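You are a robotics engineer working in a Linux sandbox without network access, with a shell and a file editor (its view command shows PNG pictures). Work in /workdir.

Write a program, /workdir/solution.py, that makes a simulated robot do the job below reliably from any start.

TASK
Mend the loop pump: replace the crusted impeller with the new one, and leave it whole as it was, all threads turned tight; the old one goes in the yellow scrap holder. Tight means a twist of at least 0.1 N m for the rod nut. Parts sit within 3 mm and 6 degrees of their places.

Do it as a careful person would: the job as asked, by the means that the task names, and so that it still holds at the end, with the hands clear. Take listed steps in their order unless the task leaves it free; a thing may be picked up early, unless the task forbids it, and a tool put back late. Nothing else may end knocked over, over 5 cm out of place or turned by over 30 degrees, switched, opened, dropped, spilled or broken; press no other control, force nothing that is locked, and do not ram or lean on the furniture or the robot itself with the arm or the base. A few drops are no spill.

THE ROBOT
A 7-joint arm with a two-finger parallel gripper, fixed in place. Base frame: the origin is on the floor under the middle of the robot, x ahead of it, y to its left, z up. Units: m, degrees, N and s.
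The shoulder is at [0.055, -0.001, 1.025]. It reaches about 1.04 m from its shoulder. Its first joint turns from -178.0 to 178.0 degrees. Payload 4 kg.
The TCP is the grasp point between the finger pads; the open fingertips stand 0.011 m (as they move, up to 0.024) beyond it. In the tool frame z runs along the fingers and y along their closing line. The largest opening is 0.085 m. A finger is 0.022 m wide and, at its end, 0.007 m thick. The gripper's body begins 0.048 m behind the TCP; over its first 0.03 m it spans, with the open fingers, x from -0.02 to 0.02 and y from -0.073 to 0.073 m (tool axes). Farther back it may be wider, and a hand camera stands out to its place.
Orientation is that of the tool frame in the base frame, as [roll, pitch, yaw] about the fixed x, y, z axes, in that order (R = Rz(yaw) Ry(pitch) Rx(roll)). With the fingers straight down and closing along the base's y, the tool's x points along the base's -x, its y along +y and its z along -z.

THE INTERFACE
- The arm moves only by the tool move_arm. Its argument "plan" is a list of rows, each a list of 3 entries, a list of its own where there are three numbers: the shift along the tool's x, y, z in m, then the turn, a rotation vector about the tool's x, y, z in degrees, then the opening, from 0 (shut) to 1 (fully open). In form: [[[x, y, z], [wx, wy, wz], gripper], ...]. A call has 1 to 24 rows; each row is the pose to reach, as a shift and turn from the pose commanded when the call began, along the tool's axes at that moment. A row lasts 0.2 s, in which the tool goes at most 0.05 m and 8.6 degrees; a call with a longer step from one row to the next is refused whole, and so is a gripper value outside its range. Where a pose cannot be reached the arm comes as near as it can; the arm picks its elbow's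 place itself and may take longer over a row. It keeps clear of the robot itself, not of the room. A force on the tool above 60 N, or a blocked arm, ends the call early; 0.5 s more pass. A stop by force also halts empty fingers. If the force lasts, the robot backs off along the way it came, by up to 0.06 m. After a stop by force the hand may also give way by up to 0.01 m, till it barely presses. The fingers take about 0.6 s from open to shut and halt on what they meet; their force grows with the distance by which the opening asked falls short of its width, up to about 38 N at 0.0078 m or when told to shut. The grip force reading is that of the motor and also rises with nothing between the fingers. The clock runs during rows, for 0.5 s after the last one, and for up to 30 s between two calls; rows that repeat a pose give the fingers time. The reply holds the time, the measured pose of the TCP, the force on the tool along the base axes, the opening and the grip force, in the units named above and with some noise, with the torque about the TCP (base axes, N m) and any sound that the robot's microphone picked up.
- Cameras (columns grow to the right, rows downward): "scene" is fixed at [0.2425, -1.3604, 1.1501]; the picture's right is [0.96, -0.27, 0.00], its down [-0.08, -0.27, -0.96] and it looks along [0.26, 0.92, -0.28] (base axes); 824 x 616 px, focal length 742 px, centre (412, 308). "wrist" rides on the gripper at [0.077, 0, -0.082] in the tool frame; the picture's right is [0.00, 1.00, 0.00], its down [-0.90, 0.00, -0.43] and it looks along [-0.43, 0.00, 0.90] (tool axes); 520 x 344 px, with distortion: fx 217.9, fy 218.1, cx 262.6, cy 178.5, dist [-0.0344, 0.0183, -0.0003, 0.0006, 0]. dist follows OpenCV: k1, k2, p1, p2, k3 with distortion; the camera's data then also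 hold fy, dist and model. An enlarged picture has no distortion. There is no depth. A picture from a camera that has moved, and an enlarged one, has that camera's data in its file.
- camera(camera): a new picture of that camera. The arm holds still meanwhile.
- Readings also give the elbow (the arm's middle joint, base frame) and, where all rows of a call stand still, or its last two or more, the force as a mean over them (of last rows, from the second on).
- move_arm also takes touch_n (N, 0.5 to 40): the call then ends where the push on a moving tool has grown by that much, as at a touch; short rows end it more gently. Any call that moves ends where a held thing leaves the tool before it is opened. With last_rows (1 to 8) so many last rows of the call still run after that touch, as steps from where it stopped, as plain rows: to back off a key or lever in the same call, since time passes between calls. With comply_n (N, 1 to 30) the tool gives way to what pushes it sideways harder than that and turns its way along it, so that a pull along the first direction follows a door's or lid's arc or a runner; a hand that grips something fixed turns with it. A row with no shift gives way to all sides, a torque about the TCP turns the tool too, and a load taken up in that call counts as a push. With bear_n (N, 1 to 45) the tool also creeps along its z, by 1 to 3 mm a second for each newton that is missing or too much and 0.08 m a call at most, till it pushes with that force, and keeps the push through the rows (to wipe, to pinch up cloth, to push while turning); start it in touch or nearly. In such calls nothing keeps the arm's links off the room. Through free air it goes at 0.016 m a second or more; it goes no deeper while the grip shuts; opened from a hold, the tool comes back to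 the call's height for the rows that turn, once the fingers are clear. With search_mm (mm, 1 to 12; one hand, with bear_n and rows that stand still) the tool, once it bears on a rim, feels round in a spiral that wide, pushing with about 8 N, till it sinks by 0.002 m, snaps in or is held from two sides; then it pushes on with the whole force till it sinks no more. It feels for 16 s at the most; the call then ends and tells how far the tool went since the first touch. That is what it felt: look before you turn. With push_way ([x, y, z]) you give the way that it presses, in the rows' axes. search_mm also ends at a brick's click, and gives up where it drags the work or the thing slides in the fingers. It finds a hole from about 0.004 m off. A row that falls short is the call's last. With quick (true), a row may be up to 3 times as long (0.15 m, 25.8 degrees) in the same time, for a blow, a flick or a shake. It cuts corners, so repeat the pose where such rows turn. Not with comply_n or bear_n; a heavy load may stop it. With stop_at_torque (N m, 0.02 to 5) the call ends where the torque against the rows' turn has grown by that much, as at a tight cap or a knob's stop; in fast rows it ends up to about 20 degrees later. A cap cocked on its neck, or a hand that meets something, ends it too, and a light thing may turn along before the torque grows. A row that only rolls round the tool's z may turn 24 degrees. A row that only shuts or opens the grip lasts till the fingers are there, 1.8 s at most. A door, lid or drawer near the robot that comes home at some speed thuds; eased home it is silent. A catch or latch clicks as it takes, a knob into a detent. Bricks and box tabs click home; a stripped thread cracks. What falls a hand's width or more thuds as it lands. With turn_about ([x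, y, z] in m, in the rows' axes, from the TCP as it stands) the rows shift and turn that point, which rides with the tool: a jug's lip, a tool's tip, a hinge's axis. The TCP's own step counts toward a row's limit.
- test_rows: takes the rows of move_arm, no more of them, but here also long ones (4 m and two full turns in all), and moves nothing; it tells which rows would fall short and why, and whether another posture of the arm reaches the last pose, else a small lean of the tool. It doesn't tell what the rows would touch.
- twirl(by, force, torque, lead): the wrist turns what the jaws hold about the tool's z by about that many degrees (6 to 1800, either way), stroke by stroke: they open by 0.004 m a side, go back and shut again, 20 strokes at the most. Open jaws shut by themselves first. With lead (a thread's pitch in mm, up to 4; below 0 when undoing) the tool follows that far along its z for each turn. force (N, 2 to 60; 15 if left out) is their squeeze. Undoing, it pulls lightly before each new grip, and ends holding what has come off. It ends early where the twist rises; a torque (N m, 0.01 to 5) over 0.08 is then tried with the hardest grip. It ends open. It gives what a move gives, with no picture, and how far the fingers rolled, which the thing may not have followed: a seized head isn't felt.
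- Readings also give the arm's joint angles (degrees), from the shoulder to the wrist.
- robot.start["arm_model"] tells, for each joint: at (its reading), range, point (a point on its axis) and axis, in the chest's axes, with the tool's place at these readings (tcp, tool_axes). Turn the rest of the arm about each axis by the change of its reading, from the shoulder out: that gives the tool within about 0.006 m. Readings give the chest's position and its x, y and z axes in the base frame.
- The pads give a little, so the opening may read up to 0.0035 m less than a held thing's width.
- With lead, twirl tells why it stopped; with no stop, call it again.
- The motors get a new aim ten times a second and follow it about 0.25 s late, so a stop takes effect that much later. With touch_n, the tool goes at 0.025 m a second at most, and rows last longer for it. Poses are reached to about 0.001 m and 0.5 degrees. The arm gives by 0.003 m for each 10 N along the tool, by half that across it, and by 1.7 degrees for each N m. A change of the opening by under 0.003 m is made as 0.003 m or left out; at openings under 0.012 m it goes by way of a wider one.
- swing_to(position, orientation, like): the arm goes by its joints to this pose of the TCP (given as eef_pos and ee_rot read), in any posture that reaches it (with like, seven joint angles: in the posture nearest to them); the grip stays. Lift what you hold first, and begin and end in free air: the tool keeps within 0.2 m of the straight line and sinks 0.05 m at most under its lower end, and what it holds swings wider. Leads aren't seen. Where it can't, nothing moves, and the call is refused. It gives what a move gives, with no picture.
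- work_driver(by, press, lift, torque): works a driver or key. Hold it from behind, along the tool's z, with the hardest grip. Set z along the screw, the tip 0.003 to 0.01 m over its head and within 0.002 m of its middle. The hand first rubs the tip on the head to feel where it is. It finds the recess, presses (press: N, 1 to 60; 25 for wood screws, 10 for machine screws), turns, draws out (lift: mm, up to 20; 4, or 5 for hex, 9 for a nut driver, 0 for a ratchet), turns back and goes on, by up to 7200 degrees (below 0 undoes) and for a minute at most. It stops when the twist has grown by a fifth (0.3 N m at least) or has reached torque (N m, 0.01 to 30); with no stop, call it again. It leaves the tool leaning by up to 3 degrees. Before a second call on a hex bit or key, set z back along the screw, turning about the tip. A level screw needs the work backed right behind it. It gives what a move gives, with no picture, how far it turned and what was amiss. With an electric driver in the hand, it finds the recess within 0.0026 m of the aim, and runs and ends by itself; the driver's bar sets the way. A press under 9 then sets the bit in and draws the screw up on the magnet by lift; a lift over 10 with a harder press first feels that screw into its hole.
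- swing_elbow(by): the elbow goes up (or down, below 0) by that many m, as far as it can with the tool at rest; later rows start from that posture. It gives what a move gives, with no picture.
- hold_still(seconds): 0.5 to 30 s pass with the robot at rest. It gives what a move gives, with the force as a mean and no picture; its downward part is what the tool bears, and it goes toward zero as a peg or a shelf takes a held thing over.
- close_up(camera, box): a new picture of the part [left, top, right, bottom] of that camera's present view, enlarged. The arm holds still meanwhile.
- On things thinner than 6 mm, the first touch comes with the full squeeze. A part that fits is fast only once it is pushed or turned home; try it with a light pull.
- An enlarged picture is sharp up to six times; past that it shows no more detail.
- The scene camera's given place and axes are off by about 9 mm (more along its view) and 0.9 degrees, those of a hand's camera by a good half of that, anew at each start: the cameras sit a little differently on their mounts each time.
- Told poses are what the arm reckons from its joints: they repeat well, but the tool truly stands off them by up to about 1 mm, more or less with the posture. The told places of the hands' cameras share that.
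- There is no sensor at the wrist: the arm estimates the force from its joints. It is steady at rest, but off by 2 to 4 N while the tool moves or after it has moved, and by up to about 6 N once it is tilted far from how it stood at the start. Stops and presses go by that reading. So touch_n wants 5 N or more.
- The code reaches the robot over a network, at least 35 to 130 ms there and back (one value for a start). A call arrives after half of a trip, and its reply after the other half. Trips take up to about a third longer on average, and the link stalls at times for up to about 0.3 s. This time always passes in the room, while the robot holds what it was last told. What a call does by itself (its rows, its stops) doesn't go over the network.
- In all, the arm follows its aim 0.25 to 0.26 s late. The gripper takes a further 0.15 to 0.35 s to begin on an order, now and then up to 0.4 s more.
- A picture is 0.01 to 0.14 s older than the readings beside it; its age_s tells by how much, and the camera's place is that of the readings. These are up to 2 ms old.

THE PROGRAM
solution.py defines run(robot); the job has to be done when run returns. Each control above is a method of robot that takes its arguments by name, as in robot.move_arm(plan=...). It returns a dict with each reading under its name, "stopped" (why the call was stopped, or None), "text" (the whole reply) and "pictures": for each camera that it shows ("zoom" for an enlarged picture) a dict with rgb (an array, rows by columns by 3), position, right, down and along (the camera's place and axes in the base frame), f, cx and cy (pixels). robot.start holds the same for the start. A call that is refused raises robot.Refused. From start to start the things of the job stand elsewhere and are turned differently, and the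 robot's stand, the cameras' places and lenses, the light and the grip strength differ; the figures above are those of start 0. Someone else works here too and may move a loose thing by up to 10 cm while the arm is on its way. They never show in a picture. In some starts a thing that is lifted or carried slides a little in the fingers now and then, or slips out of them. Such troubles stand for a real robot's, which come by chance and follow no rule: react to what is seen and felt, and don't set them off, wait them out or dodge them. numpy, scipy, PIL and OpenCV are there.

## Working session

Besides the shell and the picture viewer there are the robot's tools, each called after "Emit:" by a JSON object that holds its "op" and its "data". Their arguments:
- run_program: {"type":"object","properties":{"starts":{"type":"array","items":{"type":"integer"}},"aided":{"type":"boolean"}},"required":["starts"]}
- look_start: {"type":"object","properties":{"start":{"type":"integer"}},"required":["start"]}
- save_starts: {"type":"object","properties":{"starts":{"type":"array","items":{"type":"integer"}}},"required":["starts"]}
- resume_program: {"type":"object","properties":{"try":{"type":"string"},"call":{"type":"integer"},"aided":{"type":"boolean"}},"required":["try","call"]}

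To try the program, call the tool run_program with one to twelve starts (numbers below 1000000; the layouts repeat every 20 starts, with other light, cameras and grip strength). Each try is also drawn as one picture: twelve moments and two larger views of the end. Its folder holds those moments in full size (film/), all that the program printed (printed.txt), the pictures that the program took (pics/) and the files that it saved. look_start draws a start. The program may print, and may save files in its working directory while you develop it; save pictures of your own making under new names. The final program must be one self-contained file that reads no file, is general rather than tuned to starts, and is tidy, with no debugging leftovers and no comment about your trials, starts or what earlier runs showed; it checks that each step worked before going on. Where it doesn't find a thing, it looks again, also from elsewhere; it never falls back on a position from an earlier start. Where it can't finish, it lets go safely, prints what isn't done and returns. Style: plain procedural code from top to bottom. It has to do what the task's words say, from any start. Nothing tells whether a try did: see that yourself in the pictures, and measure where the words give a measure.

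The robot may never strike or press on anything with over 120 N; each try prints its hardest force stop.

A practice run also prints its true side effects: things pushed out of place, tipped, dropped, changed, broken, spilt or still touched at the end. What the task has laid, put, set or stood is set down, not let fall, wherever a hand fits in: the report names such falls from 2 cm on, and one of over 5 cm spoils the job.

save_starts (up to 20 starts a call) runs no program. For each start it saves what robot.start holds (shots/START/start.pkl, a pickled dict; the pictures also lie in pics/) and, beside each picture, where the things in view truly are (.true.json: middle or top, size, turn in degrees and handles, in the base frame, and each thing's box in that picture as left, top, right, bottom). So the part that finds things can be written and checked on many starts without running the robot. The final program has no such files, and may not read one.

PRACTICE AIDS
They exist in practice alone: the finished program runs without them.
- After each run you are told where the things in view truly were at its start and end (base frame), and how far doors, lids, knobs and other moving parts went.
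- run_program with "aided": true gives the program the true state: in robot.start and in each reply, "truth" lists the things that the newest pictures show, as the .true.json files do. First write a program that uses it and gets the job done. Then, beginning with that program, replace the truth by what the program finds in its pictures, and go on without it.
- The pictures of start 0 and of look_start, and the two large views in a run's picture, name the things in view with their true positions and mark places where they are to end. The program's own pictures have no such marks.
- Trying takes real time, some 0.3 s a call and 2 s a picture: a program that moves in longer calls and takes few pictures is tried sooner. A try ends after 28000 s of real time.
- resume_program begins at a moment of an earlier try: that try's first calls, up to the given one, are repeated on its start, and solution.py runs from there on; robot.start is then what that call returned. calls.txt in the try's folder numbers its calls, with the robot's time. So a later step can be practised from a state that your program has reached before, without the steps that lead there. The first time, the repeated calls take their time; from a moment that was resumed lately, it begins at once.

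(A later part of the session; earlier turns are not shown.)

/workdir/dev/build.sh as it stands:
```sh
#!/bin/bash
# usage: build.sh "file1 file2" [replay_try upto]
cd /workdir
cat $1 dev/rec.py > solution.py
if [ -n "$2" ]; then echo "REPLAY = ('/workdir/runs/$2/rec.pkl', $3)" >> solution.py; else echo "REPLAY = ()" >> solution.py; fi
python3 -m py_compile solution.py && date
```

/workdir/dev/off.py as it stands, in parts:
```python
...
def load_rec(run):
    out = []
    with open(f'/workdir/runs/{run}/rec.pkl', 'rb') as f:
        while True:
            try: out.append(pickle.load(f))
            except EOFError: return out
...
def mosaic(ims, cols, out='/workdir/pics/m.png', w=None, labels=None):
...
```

```bash
cd /workdir; cat dev/v0.py; cat dev/t1.py; cat dev/off.py; cat dev/e4.py; cat dev/e5.py
```

```text
import math, sys
import cv2, numpy as np
from scipy.spatial.transform import Rotation
from scipy.optimize import least_squares
from types import SimpleNamespace
sys.path.insert(0, '/workdir/dev')
from off import *
def shot_of(pic, cal=np.zeros(7)):
    axes = np.array([pic['right'], pic['down'], pic['along']], float)
    u, _, vt = np.linalg.svd(axes)
    s = SimpleNamespace(told_axes=u @ vt, told_pos=np.array(pic['position'], float), told_f=pic['f'], centre=np.array([pic['cx'], pic['cy']]), rgb=pic['rgb'])
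    s.img = cv2.GaussianBlur(pic['rgb'].astype(np.float32), (0, 0), 0.8)
    return correct(s, cal)
def correct(s, cal):
    s.pos = s.told_pos + s.told_axes.T @ cal[:3]
    s.axes = Rotation.from_rotvec(cal[3:6]).as_matrix() @ s.told_axes
    s.f = s.told_f*(1 + cal[6])
    return s
def pixels(s, P):
    c = (P - s.pos) @ s.axes.T
    return s.centre + s.f*c[..., :2]/np.maximum(c[..., 2:], 1e-3)
def sample(img, uv):
    sh = uv.shape[:-1]
    m = uv.reshape(sh[0], -1, 2).astype(np.float32)
    return cv2.remap(img, m[..., 0], m[..., 1], cv2.INTER_CUBIC, borderMode=cv2.BORDER_REPLICATE).reshape(sh + img.shape[2:])
def plan(s, c, half, res, yaw=0):
    g = np.arange(-half, half + res/2, res)
    a, b = np.meshgrid(g, -g)
    co, si = math.cos(math.radians(yaw)), math.sin(math.radians(yaw))
    P = np.stack([c[0] + co*a - si*b, c[1] + si*a + co*b, np.full_like(a, c[2])], -1)
    return sample(s.rgb.astype(np.float32), pixels(s, P))
def ring(r, z, n, c=(0, 0)):
    a = np.arange(n)*2*np.pi/n
    return np.stack([c[0] + r*np.cos(a), c[1] + r*np.sin(a), np.full(n, z)], -1), np.stack([-np.sin(a), np.cos(a), np.zeros(n)], -1)
def edges(s, P, T, reach):
    uv = pixels(s, P); t = pixels(s, P + 1e-4*T) - uv
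    t /= np.linalg.norm(t, axis=1, keepdims=True); n = t[:, ::-1]*[1, -1]
    d = np.arange(-reach - 1, reach + 1.01, 0.5)
    prof = sum(sample(s.img, (uv + k*t)[:, None] + d[None, :, None]*n[:, None]) for k in (-1, 0, 1))/3
    g = np.linalg.norm(prof[:, 2:] - prof[:, :-2], axis=2); d = d[1:-1]
    peak = (g[:, 1:-1] >= g[:, :-2]) & (g[:, 1:-1] > g[:, 2:])
    w = np.sqrt(g[:, 1:-1])*peak*np.exp(-0.5*(d[1:-1]/reach)**2*2)
    k = w.argmax(1) + 1; i = np.arange(len(P))
    a, b, c = g[i, k-1], g[i, k], g[i, k+1]
    off = d[k] + 0.5*np.clip(0.5*(a - c)/np.minimum(a - 2*b + c, -1e-6), -0.5, 0.5)
    h, wd = s.img.shape[:2]
    inside = (uv > reach + 2).all(1) & (uv < [wd - reach - 3, h - reach - 3]).all(1)
    return uv + off[:, None]*n, n, np.clip(b/12, 0, 1)*(w.max(1) > 0)*inside
from v0 import *
import pickle
def model(d):
    parts = [ring(d[0], d[1], 90), ring(d[2], d[3], 30)]
    for k in range(3):
        c = d[6]*np.array([math.cos(k*2*np.pi/3), math.sin(k*2*np.pi/3)])
        parts += [ring(d[4], 0, 40, c), ring(d[5], 0, 20, c)]
    return np.concatenate([p[0] for p in parts]), np.concatenate([p[1] for p in parts])
D0 = np.array([0.029, -0.016, 0.0085, -0.005, 0.01, 0.003, 0.04])
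def place(M, x):
    R = Rotation.from_rotvec([0, 0, x[3]]).as_matrix()
    return M[0] @ R.T + x[:3], M[1] @ R.T
out = {}
for run, ns in [('007_start15', [5,7,9,11,13,15]), ('007_start1', [5,7,9,11,13,15]), ('007_start7', [5,7,9,11,13,15]), ('006_start0', [6,8,10,12,14,16]), ('006_start1', [6,8,10,12,14,16])]:
    rec = load_rec(run)
    T = {t['name']: t for t in rec[ns[0]][2]['truth']}
    x0 = np.array([*T['pump cover']['centre'][:2], 0.915, math.radians(T['loop pump']['yaw'] + 90)])
    shots = [shot_of(pic_of(rec[n])) for n in ns]
    M = model(D0); obs = []
    for s in shots:
        P, Tn = place(M, x0); uv = pixels(s, P); t = pixels(s, P + 1e-4*Tn) - uv; t /= np.linalg.norm(t, axis=1, keepdims=True); n = t[:, ::-1]*[1, -1]
        im = cv2.GaussianBlur(s.img, (0,0), 1.5); gx = cv2.Sobel(im, -1, 1, 0)/8; gy = cv2.Sobel(im, -1, 0, 1)/8
        best = (-1,)
        for sc in (0.96, 1, 1.04):
            g = np.arange(-30, 31, 1.0); sh = np.stack(np.meshgrid(g, g), -1).reshape(-1, 1, 2)
            q = uv.mean(0) + (uv - uv.mean(0))*sc + sh
            e = np.linalg.norm(sample(gx, q)*n[:, :1] + sample(gy, q)*n[:, 1:], axis=2)
            sco = (e/(e + 8)).mean(1); k = sco.argmax()
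            if sco[k] > best[0]: best = (sco[k], q[k])
        obs.append((best[1], n, np.ones(len(n))))
    def res(v, free_d):
        M = model(D0 + v[11:]*free_d); P, _ = place(M, v[7:11]); r = []
        for s, (q, n, w) in zip(shots, obs):
            r.append(((pixels(correct(s, v[:7]), P) - q)*n).sum(1)*w)
        return np.concatenate(r + [v[:3]/0.01, v[3:6]/0.01, v[6:7]/0.002, v[11:]/0.002, [v[17]/1e-5]])
    v = np.concatenate([np.zeros(7), x0, np.zeros(7)])
    for reach in (0, 5, 4, 3, 2, 2):
        if reach:
            P, Tn = place(model(D0 + v[11:]), v[7:11])
            obs = [edges(correct(s, v[:7]), P, Tn, reach) for s in shots]
        v = least_squares(res, v, args=(1.0*(reach > 0),), loss='cauchy', f_scale=max(reach, 2)/4, x_scale=0.001).x
    r = res(v, 1)[:6*300].reshape(6, -1)
    print(run, 'cal', np.round(v[:3]*1e3, 2), np.round(np.degrees(v[3:6]), 2), 'f', round(v[6], 4), 'pump', np.round((v[7:10] - x0[:3])*1e3, 2), 'dims', np.round((D0 + v[11:])*1e3, 2), 'mad', np.round(np.median(abs(r), 1), 2))
    out[run] = v
    if run == '007_start15':
        ims = []
        P, Tn = place(model(D0 + v[11:]), v[7:11])
        for s in shots:
            im = cv2.resize(correct(s, v[:7]).rgb, None, fx=2, fy=2, interpolation=cv2.INTER_CUBIC)
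            for u in pixels(s, P): cv2.circle(im, tuple(np.round((u*2 + 0.5)*8).astype(int)), 6, (255,0,0), -1, cv2.LINE_AA, 3)
            ims.append(im[60:660, 220:820])
        mosaic(ims[1:4], 3)
pickle.dump(out, open('/workdir/dev/cal.pkl', 'wb'))
import pickle, cv2, numpy as np
def load_rec(run):
    out = []
    with open(f'/workdir/runs/{run}/rec.pkl', 'rb') as f:
        while True:
            try: out.append(pickle.load(f))
            except EOFError: return out
def pic_of(item, name=None):
    ps = item[2]['pictures']
    p = ps[name] if name else list(ps.values())[0]
    return dict(p, rgb=cv2.imdecode(p['rgb'], 1))
def mosaic(ims, cols, out='/workdir/pics/m.png', w=None, labels=None):
    ims = [cv2.cvtColor(i, cv2.COLOR_GRAY2RGB) if i.ndim == 2 else i for i in ims]
    if w: ims = [cv2.resize(i, (w, int(i.shape[0]*w/i.shape[1])), interpolation=cv2.INTER_AREA if w < i.shape[1] else cv2.INTER_CUBIC) for i in ims]
    H = max(i.shape[0] for i in ims); W = max(i.shape[1] for i in ims)
    M = np.zeros((H*((len(ims)+cols-1)//cols), W*cols, 3), np.uint8)
    for k, i in enumerate(ims):
        y, x = H*(k//cols), W*(k%cols)
        M[y:y+i.shape[0], x:x+i.shape[1]] = np.clip(i, 0, 255)
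        if labels: cv2.putText(M, str(labels[k]), (x+3, y+13), 0, 0.42, (255,0,255), 1)
    cv2.imwrite(out, M[..., ::-1])
if __name__ == '__main__':
    import sys
    rec = load_rec(sys.argv[1]); ns = [int(a) for a in sys.argv[4:]]
    mosaic([pic_of(rec[n])['rgb'] for n in ns], int(sys.argv[2]), w=int(sys.argv[3]), labels=ns)
def run(robot):
    arm.robot = robot; rebase(robot.start); arm.opening = 1.0
    rebase(robot.swing_to(position=[0.42,-0.38,1.15], orientation=[180,0,0], like=[-45, 30, 0, 60, 0, 86, 45]))
    move([0.42,-0.38,1.15], 0, (0, 15))
    r = robot.close_up(camera='wrist', box=[0,0,520,344])
    T = {t['name']: t for t in r['truth']}
    C = np.array(T['pump cover']['centre']); C[2] = 0; Y = T['loop pump']['yaw']
    I = np.array(T['new impeller']['centre'])
    up = np.array([0,0,1.0])
    az = azimuth(C)
    for dy, dist, lean in [(0,0.24,(0,0)), (95,0.17,(0,0)), (45,0.17,(0,20)), (0,0.17,(0,0)), (-45,0.17,(0,-12)), (-95,0.17,(0,0))]:
        view(C + 0.91*up, az + dy, dist, 25.5, lean)
        zoom('wrist', C + 0.91*up, 0.060)
    angs = [Y + 90 + 120*k for k in range(3)]
    rods = [C + 0.04*heading(a) for a in angs]
    side = 1 if C[1] < T['yellow scrap holder']['top'][1] - 0.28 else -1
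    x0 = T['yellow scrap holder']['top'][0]
    spots = [np.array([x0 - 0.30 + 0.06*k, C[1] + side*0.125, 0]) for k in range(3)] + [np.array([x0 - 0.29 + 0.1*k, C[1] + side*0.215, 0]) for k in range(3)]
    for k, rod in enumerate(rods):
        az = azimuth(rod)
        move(rod + 0.97*up, az - 95, gap=0.032)
        move(rod + 0.926*up, touch_n=8)
        jaws(0.0)
        for s in range(10):
            rows = roll_rows(-200, 0.0)
            rows.append((np.zeros(3), rows[-1][1], 0.029/0.085))
            rows += [(np.zeros(3), w + [0,0,-200], g) for _, w, g in roll_rows(200, 0.029/0.085)]
            rows.append((np.array([0,0,-0.00044]), np.zeros(3), 0.029/0.085))
            rows.append((np.array([0,0,-0.00044]), np.zeros(3), 0.0))
            send(rows, free=False)
            if s in (0, 9): log('   ', arm.reply['joint angles'])
        rebase(robot.twirl(by=-720, lead=-0.8, force=25)); arm.opening = 0.0
        move(rod + 0.955*up)
        move(rod + 0.955*up, az)
        zoom('wrist', arm.pos + arm.rot @ [0,0,0.03], 0.03)
        move(spots[k] + 0.955*up, az)
        move(spots[k] + 0.775*up, az)
        move(spots[k] + 0.760*up, az, step=0.002, touch_n=5)
        jaws(0.032)
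        move(spots[k] + 0.81*up, az)
        zoom('wrist', spots[k] + 0.75*up, 0.035)
        move(spots[k] + 0.97*up, az)
    yaw = min([a + 180 for a in angs], key=lambda a: abs(wrap(a - azimuth(C))))
    def look(z):
        jaws(0.085)
        view(C + 0.906*up, yaw, 0.15, 20)
        zoom('wrist', C + 0.88*up, 0.07)
        view(C + 0.906*up, yaw, 0.16, 3, (0, 15))
        zoom('wrist', C + 0.9*up, 0.055)
        r = zoom('wrist', C + 0.79*up, 0.05)
        C[:2] = [t for t in r['truth'] if t['name'] == 'loop pump'][0]['centre'][:2] + 0.0028*heading(Y + 90)[:2]
        zoom('scene', C + 0.83*up, 0.085)
        move(C + 0.98*up, yaw)
    for spot, zg, foot, gap, dx, zl in [(spots[3], 0.925, 0.885, 0.032, 0, 0.9), (spots[4], 0.893, 0.821, 0.070, 0.0, 0.89), (spots[5], 0.830, 0.795, 0.068, 0.004, 0.828), (None, 0.829, 0.79, 0.026, 0.004, 0.81)]:
        look(zl)
        G = C - dx*heading(yaw)
        move(G + 0.96*up, yaw, gap=gap)
        r = move(G + zg*up, yaw, step=0.004, touch_n=6)
        zoom('scene', C + 0.87*up, 0.08)
        zoom('wrist', arm.pos + arm.rot @ [0,0,0.025], 0.055)
        jaws(0.0)
        move(G + (zg + 0.92 - foot)*up, yaw, touch_n=8)
        zoom('wrist', arm.pos + arm.rot @ [0,0,0.025], 0.055 if gap > 0.03 else 0.035)
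        zoom('scene', C + 0.92*up, 0.08)
        if spot is None: spot = np.array(T['yellow scrap holder']['top'])*[1,1,0]
        move(spot + (zg + 0.92 - foot)*up, yaw)
        move(spot + (zg + 0.76 - foot)*up, yaw)
        move(spot + (zg + 0.73 - foot)*up, yaw, step=0.002, touch_n=5)
        jaws(0.085 if gap > 0.03 else 0.03)
        move(spot + (zg + 0.81 - foot)*up, yaw)
        zoom('wrist', spot + (zg + 0.73 - foot)*up, 0.055)
        move(spot + 0.98*up, yaw)
    look(0.79)
    az = azimuth(I)
    move(I*[1,1,0] - 0.1*heading(az) + 0.97*up, az, (0, 35))
    view(I, az, 0.17, 25, (0, 38))
    zoom('wrist', I, 0.04)
def run(robot):
    arm.robot = robot; rebase(robot.start); arm.opening = 0.4
    P = [0.42,-0.36,1.0]
    for per, span in [(8.3,200),(11.2,200),(13.4,200),(16.7,200),(11.8,260),(23,90)]:
        rebase(robot.swing_to(position=P, orientation=[180,0,-45], like=[-45, 30, 0, 70, 0, 80, 0]))
        move(P, -45 - span/2)
        out = []
        for k in range(4):
            by = -span*(-1)**k; n = math.ceil(span/per); t = arm.reply['clock']
            send([(np.zeros(3), np.array([0,0,by*i/n]), 0.4) for i in range(1,n+1)], free=False)
            j = arm.reply['joint angles']; out.append((round(arm.reply['clock']-t,1), j[2], j[6]))
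        log('R', per, span, out)
```

```bash
cd /workdir; sed -i 's/\[(8.3,200),(11.2,200)/[(8.4,200),(11.2,200)/' dev/e5.py; bash dev/build.sh "dev/lib1.py dev/e5.py"; python3 dev/off.py 007_start15 4 400 3 7 39 95 102 112 118 125 135 141 149 159 165 173 183 189
```

```text
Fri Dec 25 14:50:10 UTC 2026
```

Emit:
{"op": "run_program", "data": {"starts": [1]}}

```text
start 1: the program ran to its end; ended at 148 s after 36 calls; force stops 0; side effects: none; picture: runs/009_start1/film.png
truly, at the start (base frame, m): loop pump middle [0.417, -0.363, 0.823], turned -98.0 degrees; new impeller middle [0.577, -0.665, 0.754], turned -98.0 degrees; pump cover middle [0.42, -0.364, 0.811], turned -98.0 degrees; reservoir tube middle [0.42, -0.364, 0.856], turned -98.0 degrees; reservoir top middle [0.43, -0.365, 0.897], turned -98.0 degrees; rod nut middle [0.46, -0.369, 0.907], turned -98.0 degrees; rod nut middle [0.405, -0.327, 0.907], turned -98.0 degrees; rod nut middle [0.396, -0.396, 0.907], turned -98.0 degrees; yellow scrap holder top [0.685, -0.13, 0.744], turned -90.0 degrees
truly, at the end (base frame, m): loop pump middle [0.417, -0.363, 0.823], turned -98.0 degrees; new impeller middle [0.577, -0.665, 0.754], turned -98.0 degrees; pump cover middle [0.42, -0.364, 0.811], turned -98.0 degrees; reservoir tube middle [0.42, -0.364, 0.856], turned -98.0 degrees; reservoir top middle [0.43, -0.365, 0.897], turned -98.0 degrees; rod nut middle [0.46, -0.369, 0.907], turned -98.0 degrees; rod nut middle [0.405, -0.327, 0.907], turned -98.0 degrees; rod nut middle [0.396, -0.396, 0.907], turned -98.0 degrees; yellow scrap holder top [0.685, -0.13, 0.744], turned -90.0 degrees; drip towel middle [0.47, -0.077, 0.76], its own corners [[0.411, -0.049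, 0.741], [0.444, -0.163, 0.741], [0.513, -0.171, 0.741], [0.566, 0.038, 0.742]], 29% lying open; leaflet middle [0.803, -0.469, 0.873], turned -95.0 degrees; blue spares tray middle [0.592, -0.685, 0.746], turned -98.0 degrees
```

View /workdir/pics/m.png

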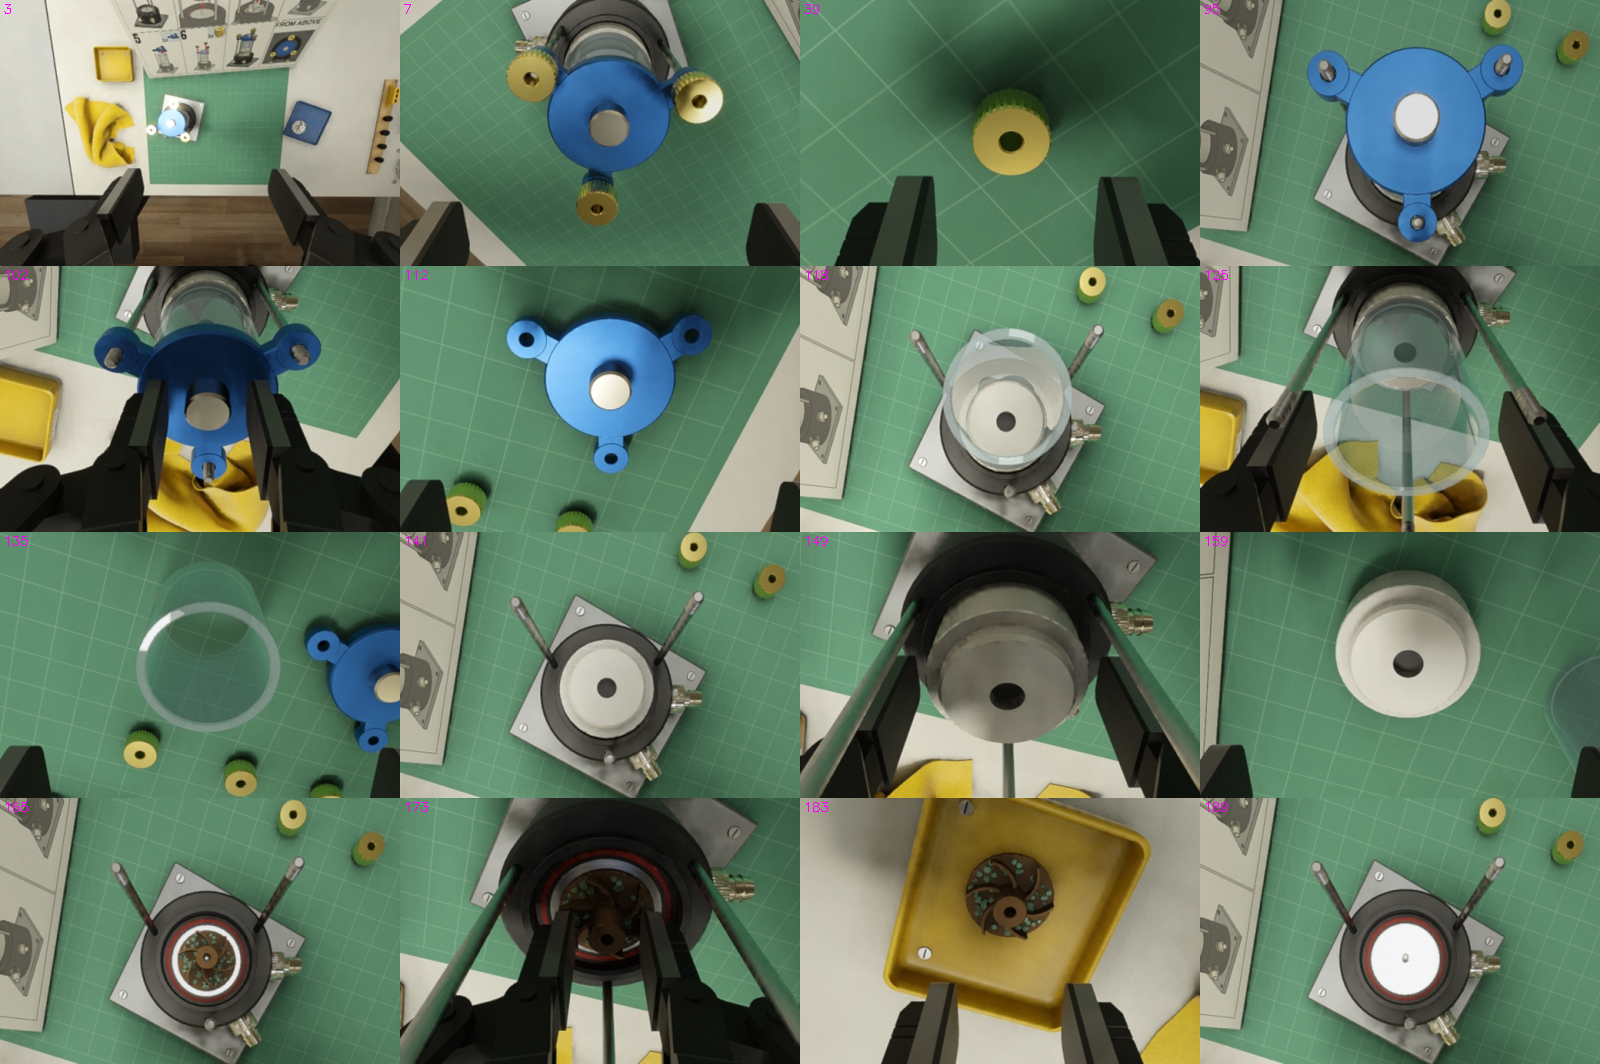

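```bash
cd /workdir; grep '^R' runs/009_start1/log.txt; grep -v '^R' runs/009_start1/log.txt | cut -c1-170 | sed -n 1,14p
```

```text
R 8.4 200 [(5.4, -20.8, 92.1), (5.4, 25.2, -88.5), (5.4, -22.4, 91.7), (5.3, 24.1, -89.3)]
R 11.2 200 [(4.2, -21.5, 91.7), (4.2, 25.0, -89.4), (4.2, -21.0, 91.8), (4.2, 25.3, -89.7)]
R 13.4 200 [(3.8, -27.9, 88.4), (3.9, 28.9, -88.5), (3.8, -28.0, 88.4), (3.8, 29.0, -88.2)]
R 16.7 200 [(3.8, -59.8, 73.7), (3.6, 47.8, -79.7), (3.6, -59.9, 73.4), (3.6, 47.4, -80.0)]
R 11.8 260 [(5.1, -29.3, 118.1), (5.2, 32.1, -116.5), (5.4, -29.2, 118.1), (5.4, 32.0, -116.4)]
R 23 90 [(1.7, -60.3, 18.2), (1.7, 11.0, -40.5), (1.7, -60.3, 18.0), (1.7, 10.8, -40.5)]
#1 swing t6.5 0.4196 -0.3599 1.0004 | 179.7 -0.1 -45.4 F -0.2 -0.7 0.3 Mz 0.31 g 0.0853 0.1 j7 -0.8 {'position': [0.42, -0.36, 1.0], 'orientation': [180, 0, -45]} 
#2 move_ t9.7 0.4204 -0.36 0.9996 | 179.9 0.2 -144.7 F 0.6 0.7 0.0 Mz 0.14 g 0.0344 0.2 j7 -89.9  
#3 move_ t15.1 0.4205 -0.3595 1.0 | -180.0 -0.1 55.5 F 0.7 -0.4 0.4 Mz 0.1 g 0.0344 0.2 j7 92.1  
#4 move_ t20.5 0.4201 -0.3603 0.9995 | 179.7 0.5 -144.5 F 0.4 1.0 -0.1 Mz 0.01 g 0.0344 0.0 j7 -88.5  
#5 move_ t25.9 0.4205 -0.3604 0.9993 | 180.0 -0.4 55.5 F -0.7 -0.5 0.0 Mz 0.12 g 0.0344 0.1 j7 91.7  
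#6 move_ t31.2 0.42 -0.3595 0.9996 | 179.7 0.5 -144.7 F -0.9 -0.5 0.7 Mz 0.23 g 0.0344 0.1 j7 -89.3  
#7 swing t36.5 0.4199 -0.3596 1.0 | 179.9 0.2 -45.0 F -0.5 -0.3 0.4 Mz 0.13 g 0.0344 0.1 j7 1.0 {'position': [0.42, -0.36, 1.0], 'orientation': [180, 0, -45]} 
#8 move_ t39.7 0.4204 -0.3608 1.0001 | -179.9 0.1 -145.2 F -0.7 0.4 0.9 Mz 0.12 g 0.0344 0.0 j7 -89.8  
#9 move_ t43.9 0.4195 -0.3607 0.9998 | 179.5 0.0 55.3 F -0.1 1.2 -0.6 Mz 0.16 g 0.0344 0.1 j7 91.7  
#10 move_ t48.1 0.4199 -0.3608 1.0005 | -179.7 0.3 -145.1 F -0.4 0.2 0.0 Mz 0.05 g 0.0344 0.1 j7 -89.4  
#11 move_ t52.3 0.4197 -0.3605 1.0005 | 179.7 -0.1 55.1 F -0.8 0.1 -0.2 Mz 0.27 g 0.0344 0.0 j7 91.8  
#12 move_ t56.5 0.4201 -0.3603 1.0003 | -179.6 0.1 -145.2 F 1.1 1.2 1.5 Mz 0.13 g 0.0344 0.0 j7 -89.7  
#13 swing t61.8 0.4201 -0.3603 0.9998 | 179.9 0.0 -44.8 F -0.7 0.9 0.3 Mz 0.17 g 0.0344 0.0 j7 0.7 {'position': [0.42, -0.36, 1.0], 'orientation': [180, 0, -45]} 
#14 move_ t65.0 0.4197 -0.3591 1.0002 | 179.9 0.0 -145.5 F -0.6 0.4 0.5 Mz 0.03 g 0.0344 0.1 j7 -90.0  
```

```bash
cd /workdir; cat dev/lg.sh; bash dev/lg.sh 007_start15 15 36 200; bash dev/lg.sh 007_start15 183 196 200
```

```text
#!/bin/bash
# usage: lg.sh run from to
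awk -v a=$2 -v b=$3 '/^#/{n=substr($1,2)+0} n>=a&&n<=b' /workdir/runs/$1/log.txt | sed -e "s/the force on the tool changed by as much as was asked; the commanded pose now lies on the/touch;/; s/{'camera': //; s/, 'box.*//; s/move_ //; s/'fingers rolled: /roll /" | cut -c1-${4:-200}
#15 close_up 'wrist'
#16 t25.9 0.4754 -0.3204 0.9698 | 179.9 0.2 -132.6 F -1.1 0.9 0.6 Mz 0.08 g 0.0316 0.0 j7 -83.6  
#17 t28.2 0.4753 -0.3203 0.9259 | 179.9 0.2 -132.6 F 1.1 0.9 0.6 Mz -0.1 g 0.0316 0.1 j7 -82.4 {'touch_n': 8} 
#18 t29.4 0.4757 -0.3206 0.9262 | 179.9 0.2 -132.6 F 2.0 0.2 0.7 Mz -0.07 g 0.0193 44.1 j7 -82.4  
#19 t37.3 0.4761 -0.3202 0.9266 | 180.0 0.0 -132.6 F 0.9 0.3 0.6 Mz 0.0 g 0.0199 43.6 j7 -54.2  
    [-0.5, 55.3, 80.3, 82.0, -54.2, 86.7, -54.2]
#20 t44.8 0.476 -0.3205 0.9268 | -179.9 -0.1 -132.6 F 1.7 -0.4 0.4 Mz -0.11 g 0.0185 44.1 j7 -55.1  
#21 t52.3 0.476 -0.3206 0.9277 | -179.9 0.0 -132.7 F 0.0 -0.3 1.3 Mz -0.09 g 0.0199 43.6 j7 -55.9  
#22 t59.6 0.476 -0.3205 0.9279 | -179.6 0.1 -132.6 F 1.3 -0.7 1.1 Mz -0.08 g 0.0185 43.7 j7 -56.3  
#23 t66.8 0.4756 -0.3212 0.928 | -179.9 0.0 -132.7 F 0.0 -2.0 0.5 Mz -0.07 g 0.0199 43.5 j7 -57.3  
#24 t74.3 0.4763 -0.3204 0.9283 | -179.6 0.1 -132.6 F 1.7 -0.7 0.5 Mz -0.08 g 0.0185 43.5 j7 -58.2  
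#25 t81.6 0.4762 -0.3206 0.9289 | -179.8 0.2 -132.5 F 0.4 -0.7 1.0 Mz -0.19 g 0.0199 43.8 j7 -58.9  
#26 t88.9 0.4759 -0.3209 0.9292 | -179.7 0.2 -132.5 F 1.4 -0.7 0.1 Mz -0.11 g 0.0188 43.5 j7 -59.9  
#27 t96.2 0.4761 -0.3211 0.9302 | -179.7 0.2 -132.3 F 0.5 -1.2 -1.0 Mz -0.03 g 0.0199 43.6 j7 -60.8  
#28 t103.4 0.4763 -0.3209 0.9299 | -179.8 0.1 -132.7 F 1.8 -1.2 -0.5 Mz -0.14 g 0.0188 43.7 j7 -62.0  
    [-4.5, 46.7, 64.6, 81.6, -42.5, 77.9, -62.0]
#29 twirl t115.1 0.476 -0.3204 0.9356 | -179.9 0.2 157.4 F 1.1 0.7 -0.7 Mz -0.07 g 0.0188 43.5 j7 172.2 {'by': -720, 'lead': -0.8, 'force': 25} [roll -290.0', 'strokes: 2', 'stopped: it has come off i
#30 t115.8 0.4749 -0.3206 0.9549 | -179.9 0.3 157.4 F -1.0 -0.1 -1.1 Mz -0.01 g 0.0188 43.6 j7 171.1  
#31 t120.4 0.4754 -0.3201 0.9547 | -179.8 0.3 -4.9 F -0.2 -0.2 -0.1 Mz -0.02 g 0.0188 43.9 j7 29.1  
#32 t121.9 0.4755 -0.32 0.9553 | 179.9 0.2 -37.4 F -1.6 0.7 -0.1 Mz -0.02 g 0.0188 43.6 j7 -0.6  
#33 close_up 'wrist'
      T loop pump [0.435, -0.312, 0.823] yaw -102.0 tilt 0 [0.74, 0.906]
      T pump cover [0.437, -0.313, 0.811] yaw -102.0 tilt 0 [0.795, 0.828]
      T reservoir tube [0.437, -0.313, 0.856] yaw -102.0 tilt 0 [0.821, 0.891]
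      T reservoir top [0.447, -0.315, 0.897] yaw -102.0 tilt 0 [0.885, 0.91]
      T rod nut [0.474, -0.32, 0.937] yaw -152.0 tilt 0 [0.929, 0.945]
      T rod nut [0.425, -0.274, 0.907] yaw -102.0 tilt 0 [0.899, 0.915]
      T rod nut [0.41, -0.342, 0.907] yaw -102.0 tilt 0 [0.899, 0.915]
#34 t124.0 0.2843 -0.4368 0.9552 | 180.0 0.0 -37.9 F 0.2 0.5 -0.1 Mz -0.15 g 0.0188 43.6 j7 25.6  
#35 t125.7 0.285 -0.4367 0.7753 | 179.9 -0.1 -38.0 F -0.1 0.6 -0.1 Mz -0.08 g 0.0188 43.7 j7 26.0  
#36 t127.7 0.2849 -0.4365 0.7665 | 179.9 0.0 -38.0 F -0.3 -0.1 2.1 Mz -0.02 g 0.0188 44.0 j7 26.1 {'touch_n': 5} ["stopped in row 7: touch; row's line, as far along as the tool got"]
#183 close_up 'wrist'
      T crusted impeller [0.585, -0.135, 0.754] yaw -97.0 tilt 0 [0.744, 0.764]
#184 t469.2 0.5853 -0.1295 0.9804 | -179.9 -0.1 -72.1 F -0.1 0.0 -0.6 Mz -0.12 g 0.03 0.0 j7 -56.7  
#185 t470.4 0.586 -0.1294 0.9794 | 179.9 0.2 -71.6 F -0.2 0.5 0.5 Mz -0.11 g 0.0851 0.1 j7 -56.2  
#186 t472.3 0.4267 -0.2911 0.9658 | 180.0 0.2 -71.5 F -0.3 0.5 0.3 Mz -0.09 g 0.0851 0.0 j7 -30.2  
#187 close_up 'wrist'
#188 t473.4 0.4081 -0.2332 0.964 | 179.8 -14.9 -72.0 F 1.2 -0.1 0.3 Mz -0.13 g 0.0851 0.1 j7 -52.0  
#189 close_up 'wrist'
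#190 close_up 'wrist'
#191 close_up 'scene'
#192 t474.8 0.4351 -0.3142 0.9807 | 179.9 -0.1 -71.8 F -0.9 0.0 -0.5 Mz 0.02 g 0.0851 0.1 j7 -28.6  
#193 t477.0 0.3649 -0.5788 0.9702 | 179.9 -34.7 -62.1 F -0.3 0.4 0.6 Mz 0.05 g 0.0851 0.1 j7 4.2  
#194 t478.7 0.3885 -0.6244 0.8082 | 179.6 -37.9 -62.0 F 0.8 0.3 2.0 Mz 0.01 g 0.0851 0.1 j7 5.7  
#195 close_up 'wrist'
cpu 2.4101437590000003
```

```bash
cd /workdir; python3 - <<'E'
import sys; sys.path.insert(0,'dev')
from off import *
import json, glob, math
rec = load_rec('007_start15')
print([ (i, r[1]['camera']) for i, r in enumerate(rec) if r[0]=='close_up' and r[1]['camera']=='scene'])
a = cv2.imread('start0/pics/000_scene.png')[..., ::-1]
fs = sorted(glob.glob('runs/007_start15/film/*'))
print(fs[:14])
mosaic([a] + [cv2.imread(f)[..., ::-1] for f in fs[2:3]], 2, w=800)
for s in range(20):
    T = {}
    for f in glob.glob(f'shots/{s}/pics/*.true.json'):
        d = json.load(open(f))
        for t in (d if isinstance(d, list) else d.get('things', d)): T[t['name']] = t
    r = lambda p: round(math.hypot(p[0]-0.06, p[1]), 3)
    p = T['loop pump']; y = math.radians(p['yaw']+90); C = np.array(p['centre'][:2]) + 0.0028*np.array([math.cos(y), math.sin(y)])
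    far = max(r(C + 0.04*np.array([math.cos(y+k*2.094), math.sin(y+k*2.094)])) for k in range(3))
    h = T.get('yellow scrap holder'); n = T.get('new impeller'); L = T.get('leaflet')
    print(s, 'pump', C.round(3), r(C), 'far', far, 'holder', h and (h['top'][:2], r(h['top']), h['yaw']), 'imp', n and (n['centre'][:2], r(n['centre'])), 'leaf', L and (L['centre'], L.get('yaw'), L.get('tilt')))
print(L)
E
```

```text
[(97, 'scene'), (101, 'scene'), (106, 'scene'), (120, 'scene'), (124, 'scene'), (129, 'scene'), (143, 'scene'), (148, 'scene'), (153, 'scene'), (167, 'scene'), (172, 'scene'), (177, 'scene'), (191, 'scene')]
['runs/007_start15/film/00_0s.png', 'runs/007_start15/film/01_22s.png', 'runs/007_start15/film/02_52s.png', 'runs/007_start15/film/03_74s.png', 'runs/007_start15/film/04_96s.png', 'runs/007_start15/film/05_129s.png', 'runs/007_start15/film/06_160s.png', 'runs/007_start15/film/07_224s.png', 'runs/007_start15/film/08_270s.png', 'runs/007_start15/film/09_334s.png', 'runs/007_start15/film/10_416s.png', 'runs/007_start15/film/11_479s.png']
0 pump [ 0.423 -0.502] 0.619 far 0.659 holder ([0.585, -0.28], 0.595, -90.0) imp ([0.432, -0.81], 0.891) leaf None
1 pump [ 0.42  -0.363] 0.511 far 0.544 holder ([0.685, -0.13], 0.638, -90.0) imp ([0.577, -0.665], 0.842) leaf None
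2 pump [ 0.345 -0.432] 0.517 far 0.556 holder ([0.585, -0.23], 0.573, -90.0) imp ([0.449, -0.746], 0.841) leaf None
3 pump [ 0.377 -0.435] 0.538 far 0.573 holder ([0.635, -0.13], 0.59, -90.0) imp ([0.519, -0.679], 0.82) leaf None
4 pump [ 0.499 -0.424] 0.61 far 0.635 holder ([0.635, -0.13], 0.59, -90.0) imp ([0.427, -0.674], 0.767) leaf None
5 pump [ 0.506 -0.503] 0.673 far 0.706 holder ([0.735, -0.18], 0.699, -90.0) imp ([0.53, -0.697], 0.841) leaf None
6 pump [ 0.382 -0.348] 0.474 far 0.514 holder ([0.635, -0.13], 0.59, -90.0) imp ([0.533, -0.678], 0.827) leaf None
7 pump [ 0.415 -0.278] 0.451 far 0.49 holder ([0.585, -0.08], 0.531, -90.0) imp ([0.465, -0.6], 0.724) leaf None
8 pump [ 0.446 -0.549] 0.671 far 0.703 holder ([0.685, -0.23], 0.666, -90.0) imp ([0.535, -0.755], 0.892) leaf None
9 pump [ 0.517 -0.45 ] 0.641 far 0.67 holder ([0.635, -0.23], 0.619, -90.0) imp ([0.533, -0.799], 0.929) leaf None
10 pump [ 0.409 -0.378] 0.514 far 0.544 holder ([0.585, -0.18], 0.555, -90.0) imp ([0.476, -0.757], 0.864) leaf None
11 pump [ 0.421 -0.29 ] 0.463 far 0.502 holder ([0.635, -0.08], 0.581, -90.0) imp ([0.502, -0.606], 0.75) leaf None
12 pump [ 0.317 -0.457] 0.524 far 0.556 holder ([0.585, -0.23], 0.573, -90.0) imp ([0.376, -0.742], 0.806) leaf None
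13 pump [ 0.434 -0.379] 0.532 far 0.566 holder ([0.585, -0.13], 0.541, -90.0) imp ([0.456, -0.673], 0.781) leaf None
14 pump [ 0.53  -0.482] 0.673 far 0.709 holder ([0.585, -0.18], 0.555, -90.0) imp ([0.415, -0.697], 0.782) leaf None
15 pump [ 0.436 -0.313] 0.489 far 0.524 holder ([0.585, -0.13], 0.541, -90.0) imp ([0.411, -0.667], 0.754) leaf None
16 pump [ 0.487 -0.449] 0.619 far 0.657 holder ([0.735, -0.18], 0.699, -90.0) imp ([0.605, -0.702], 0.889) leaf None
17 pump [ 0.37  -0.513] 0.599 far 0.638 holder ([0.635, -0.18], 0.603, -90.0) imp ([0.464, -0.701], 0.809) leaf None
18 pump [ 0.406 -0.365] 0.503 far 0.53 holder ([0.685, -0.13], 0.638, -90.0) imp ([0.553, -0.688], 0.846) leaf None
19 pump [ 0.53  -0.497] 0.684 far 0.705 holder ([0.585, -0.18], 0.555, -90.0) imp ([0.452, -0.697], 0.8) leaf None
None
```

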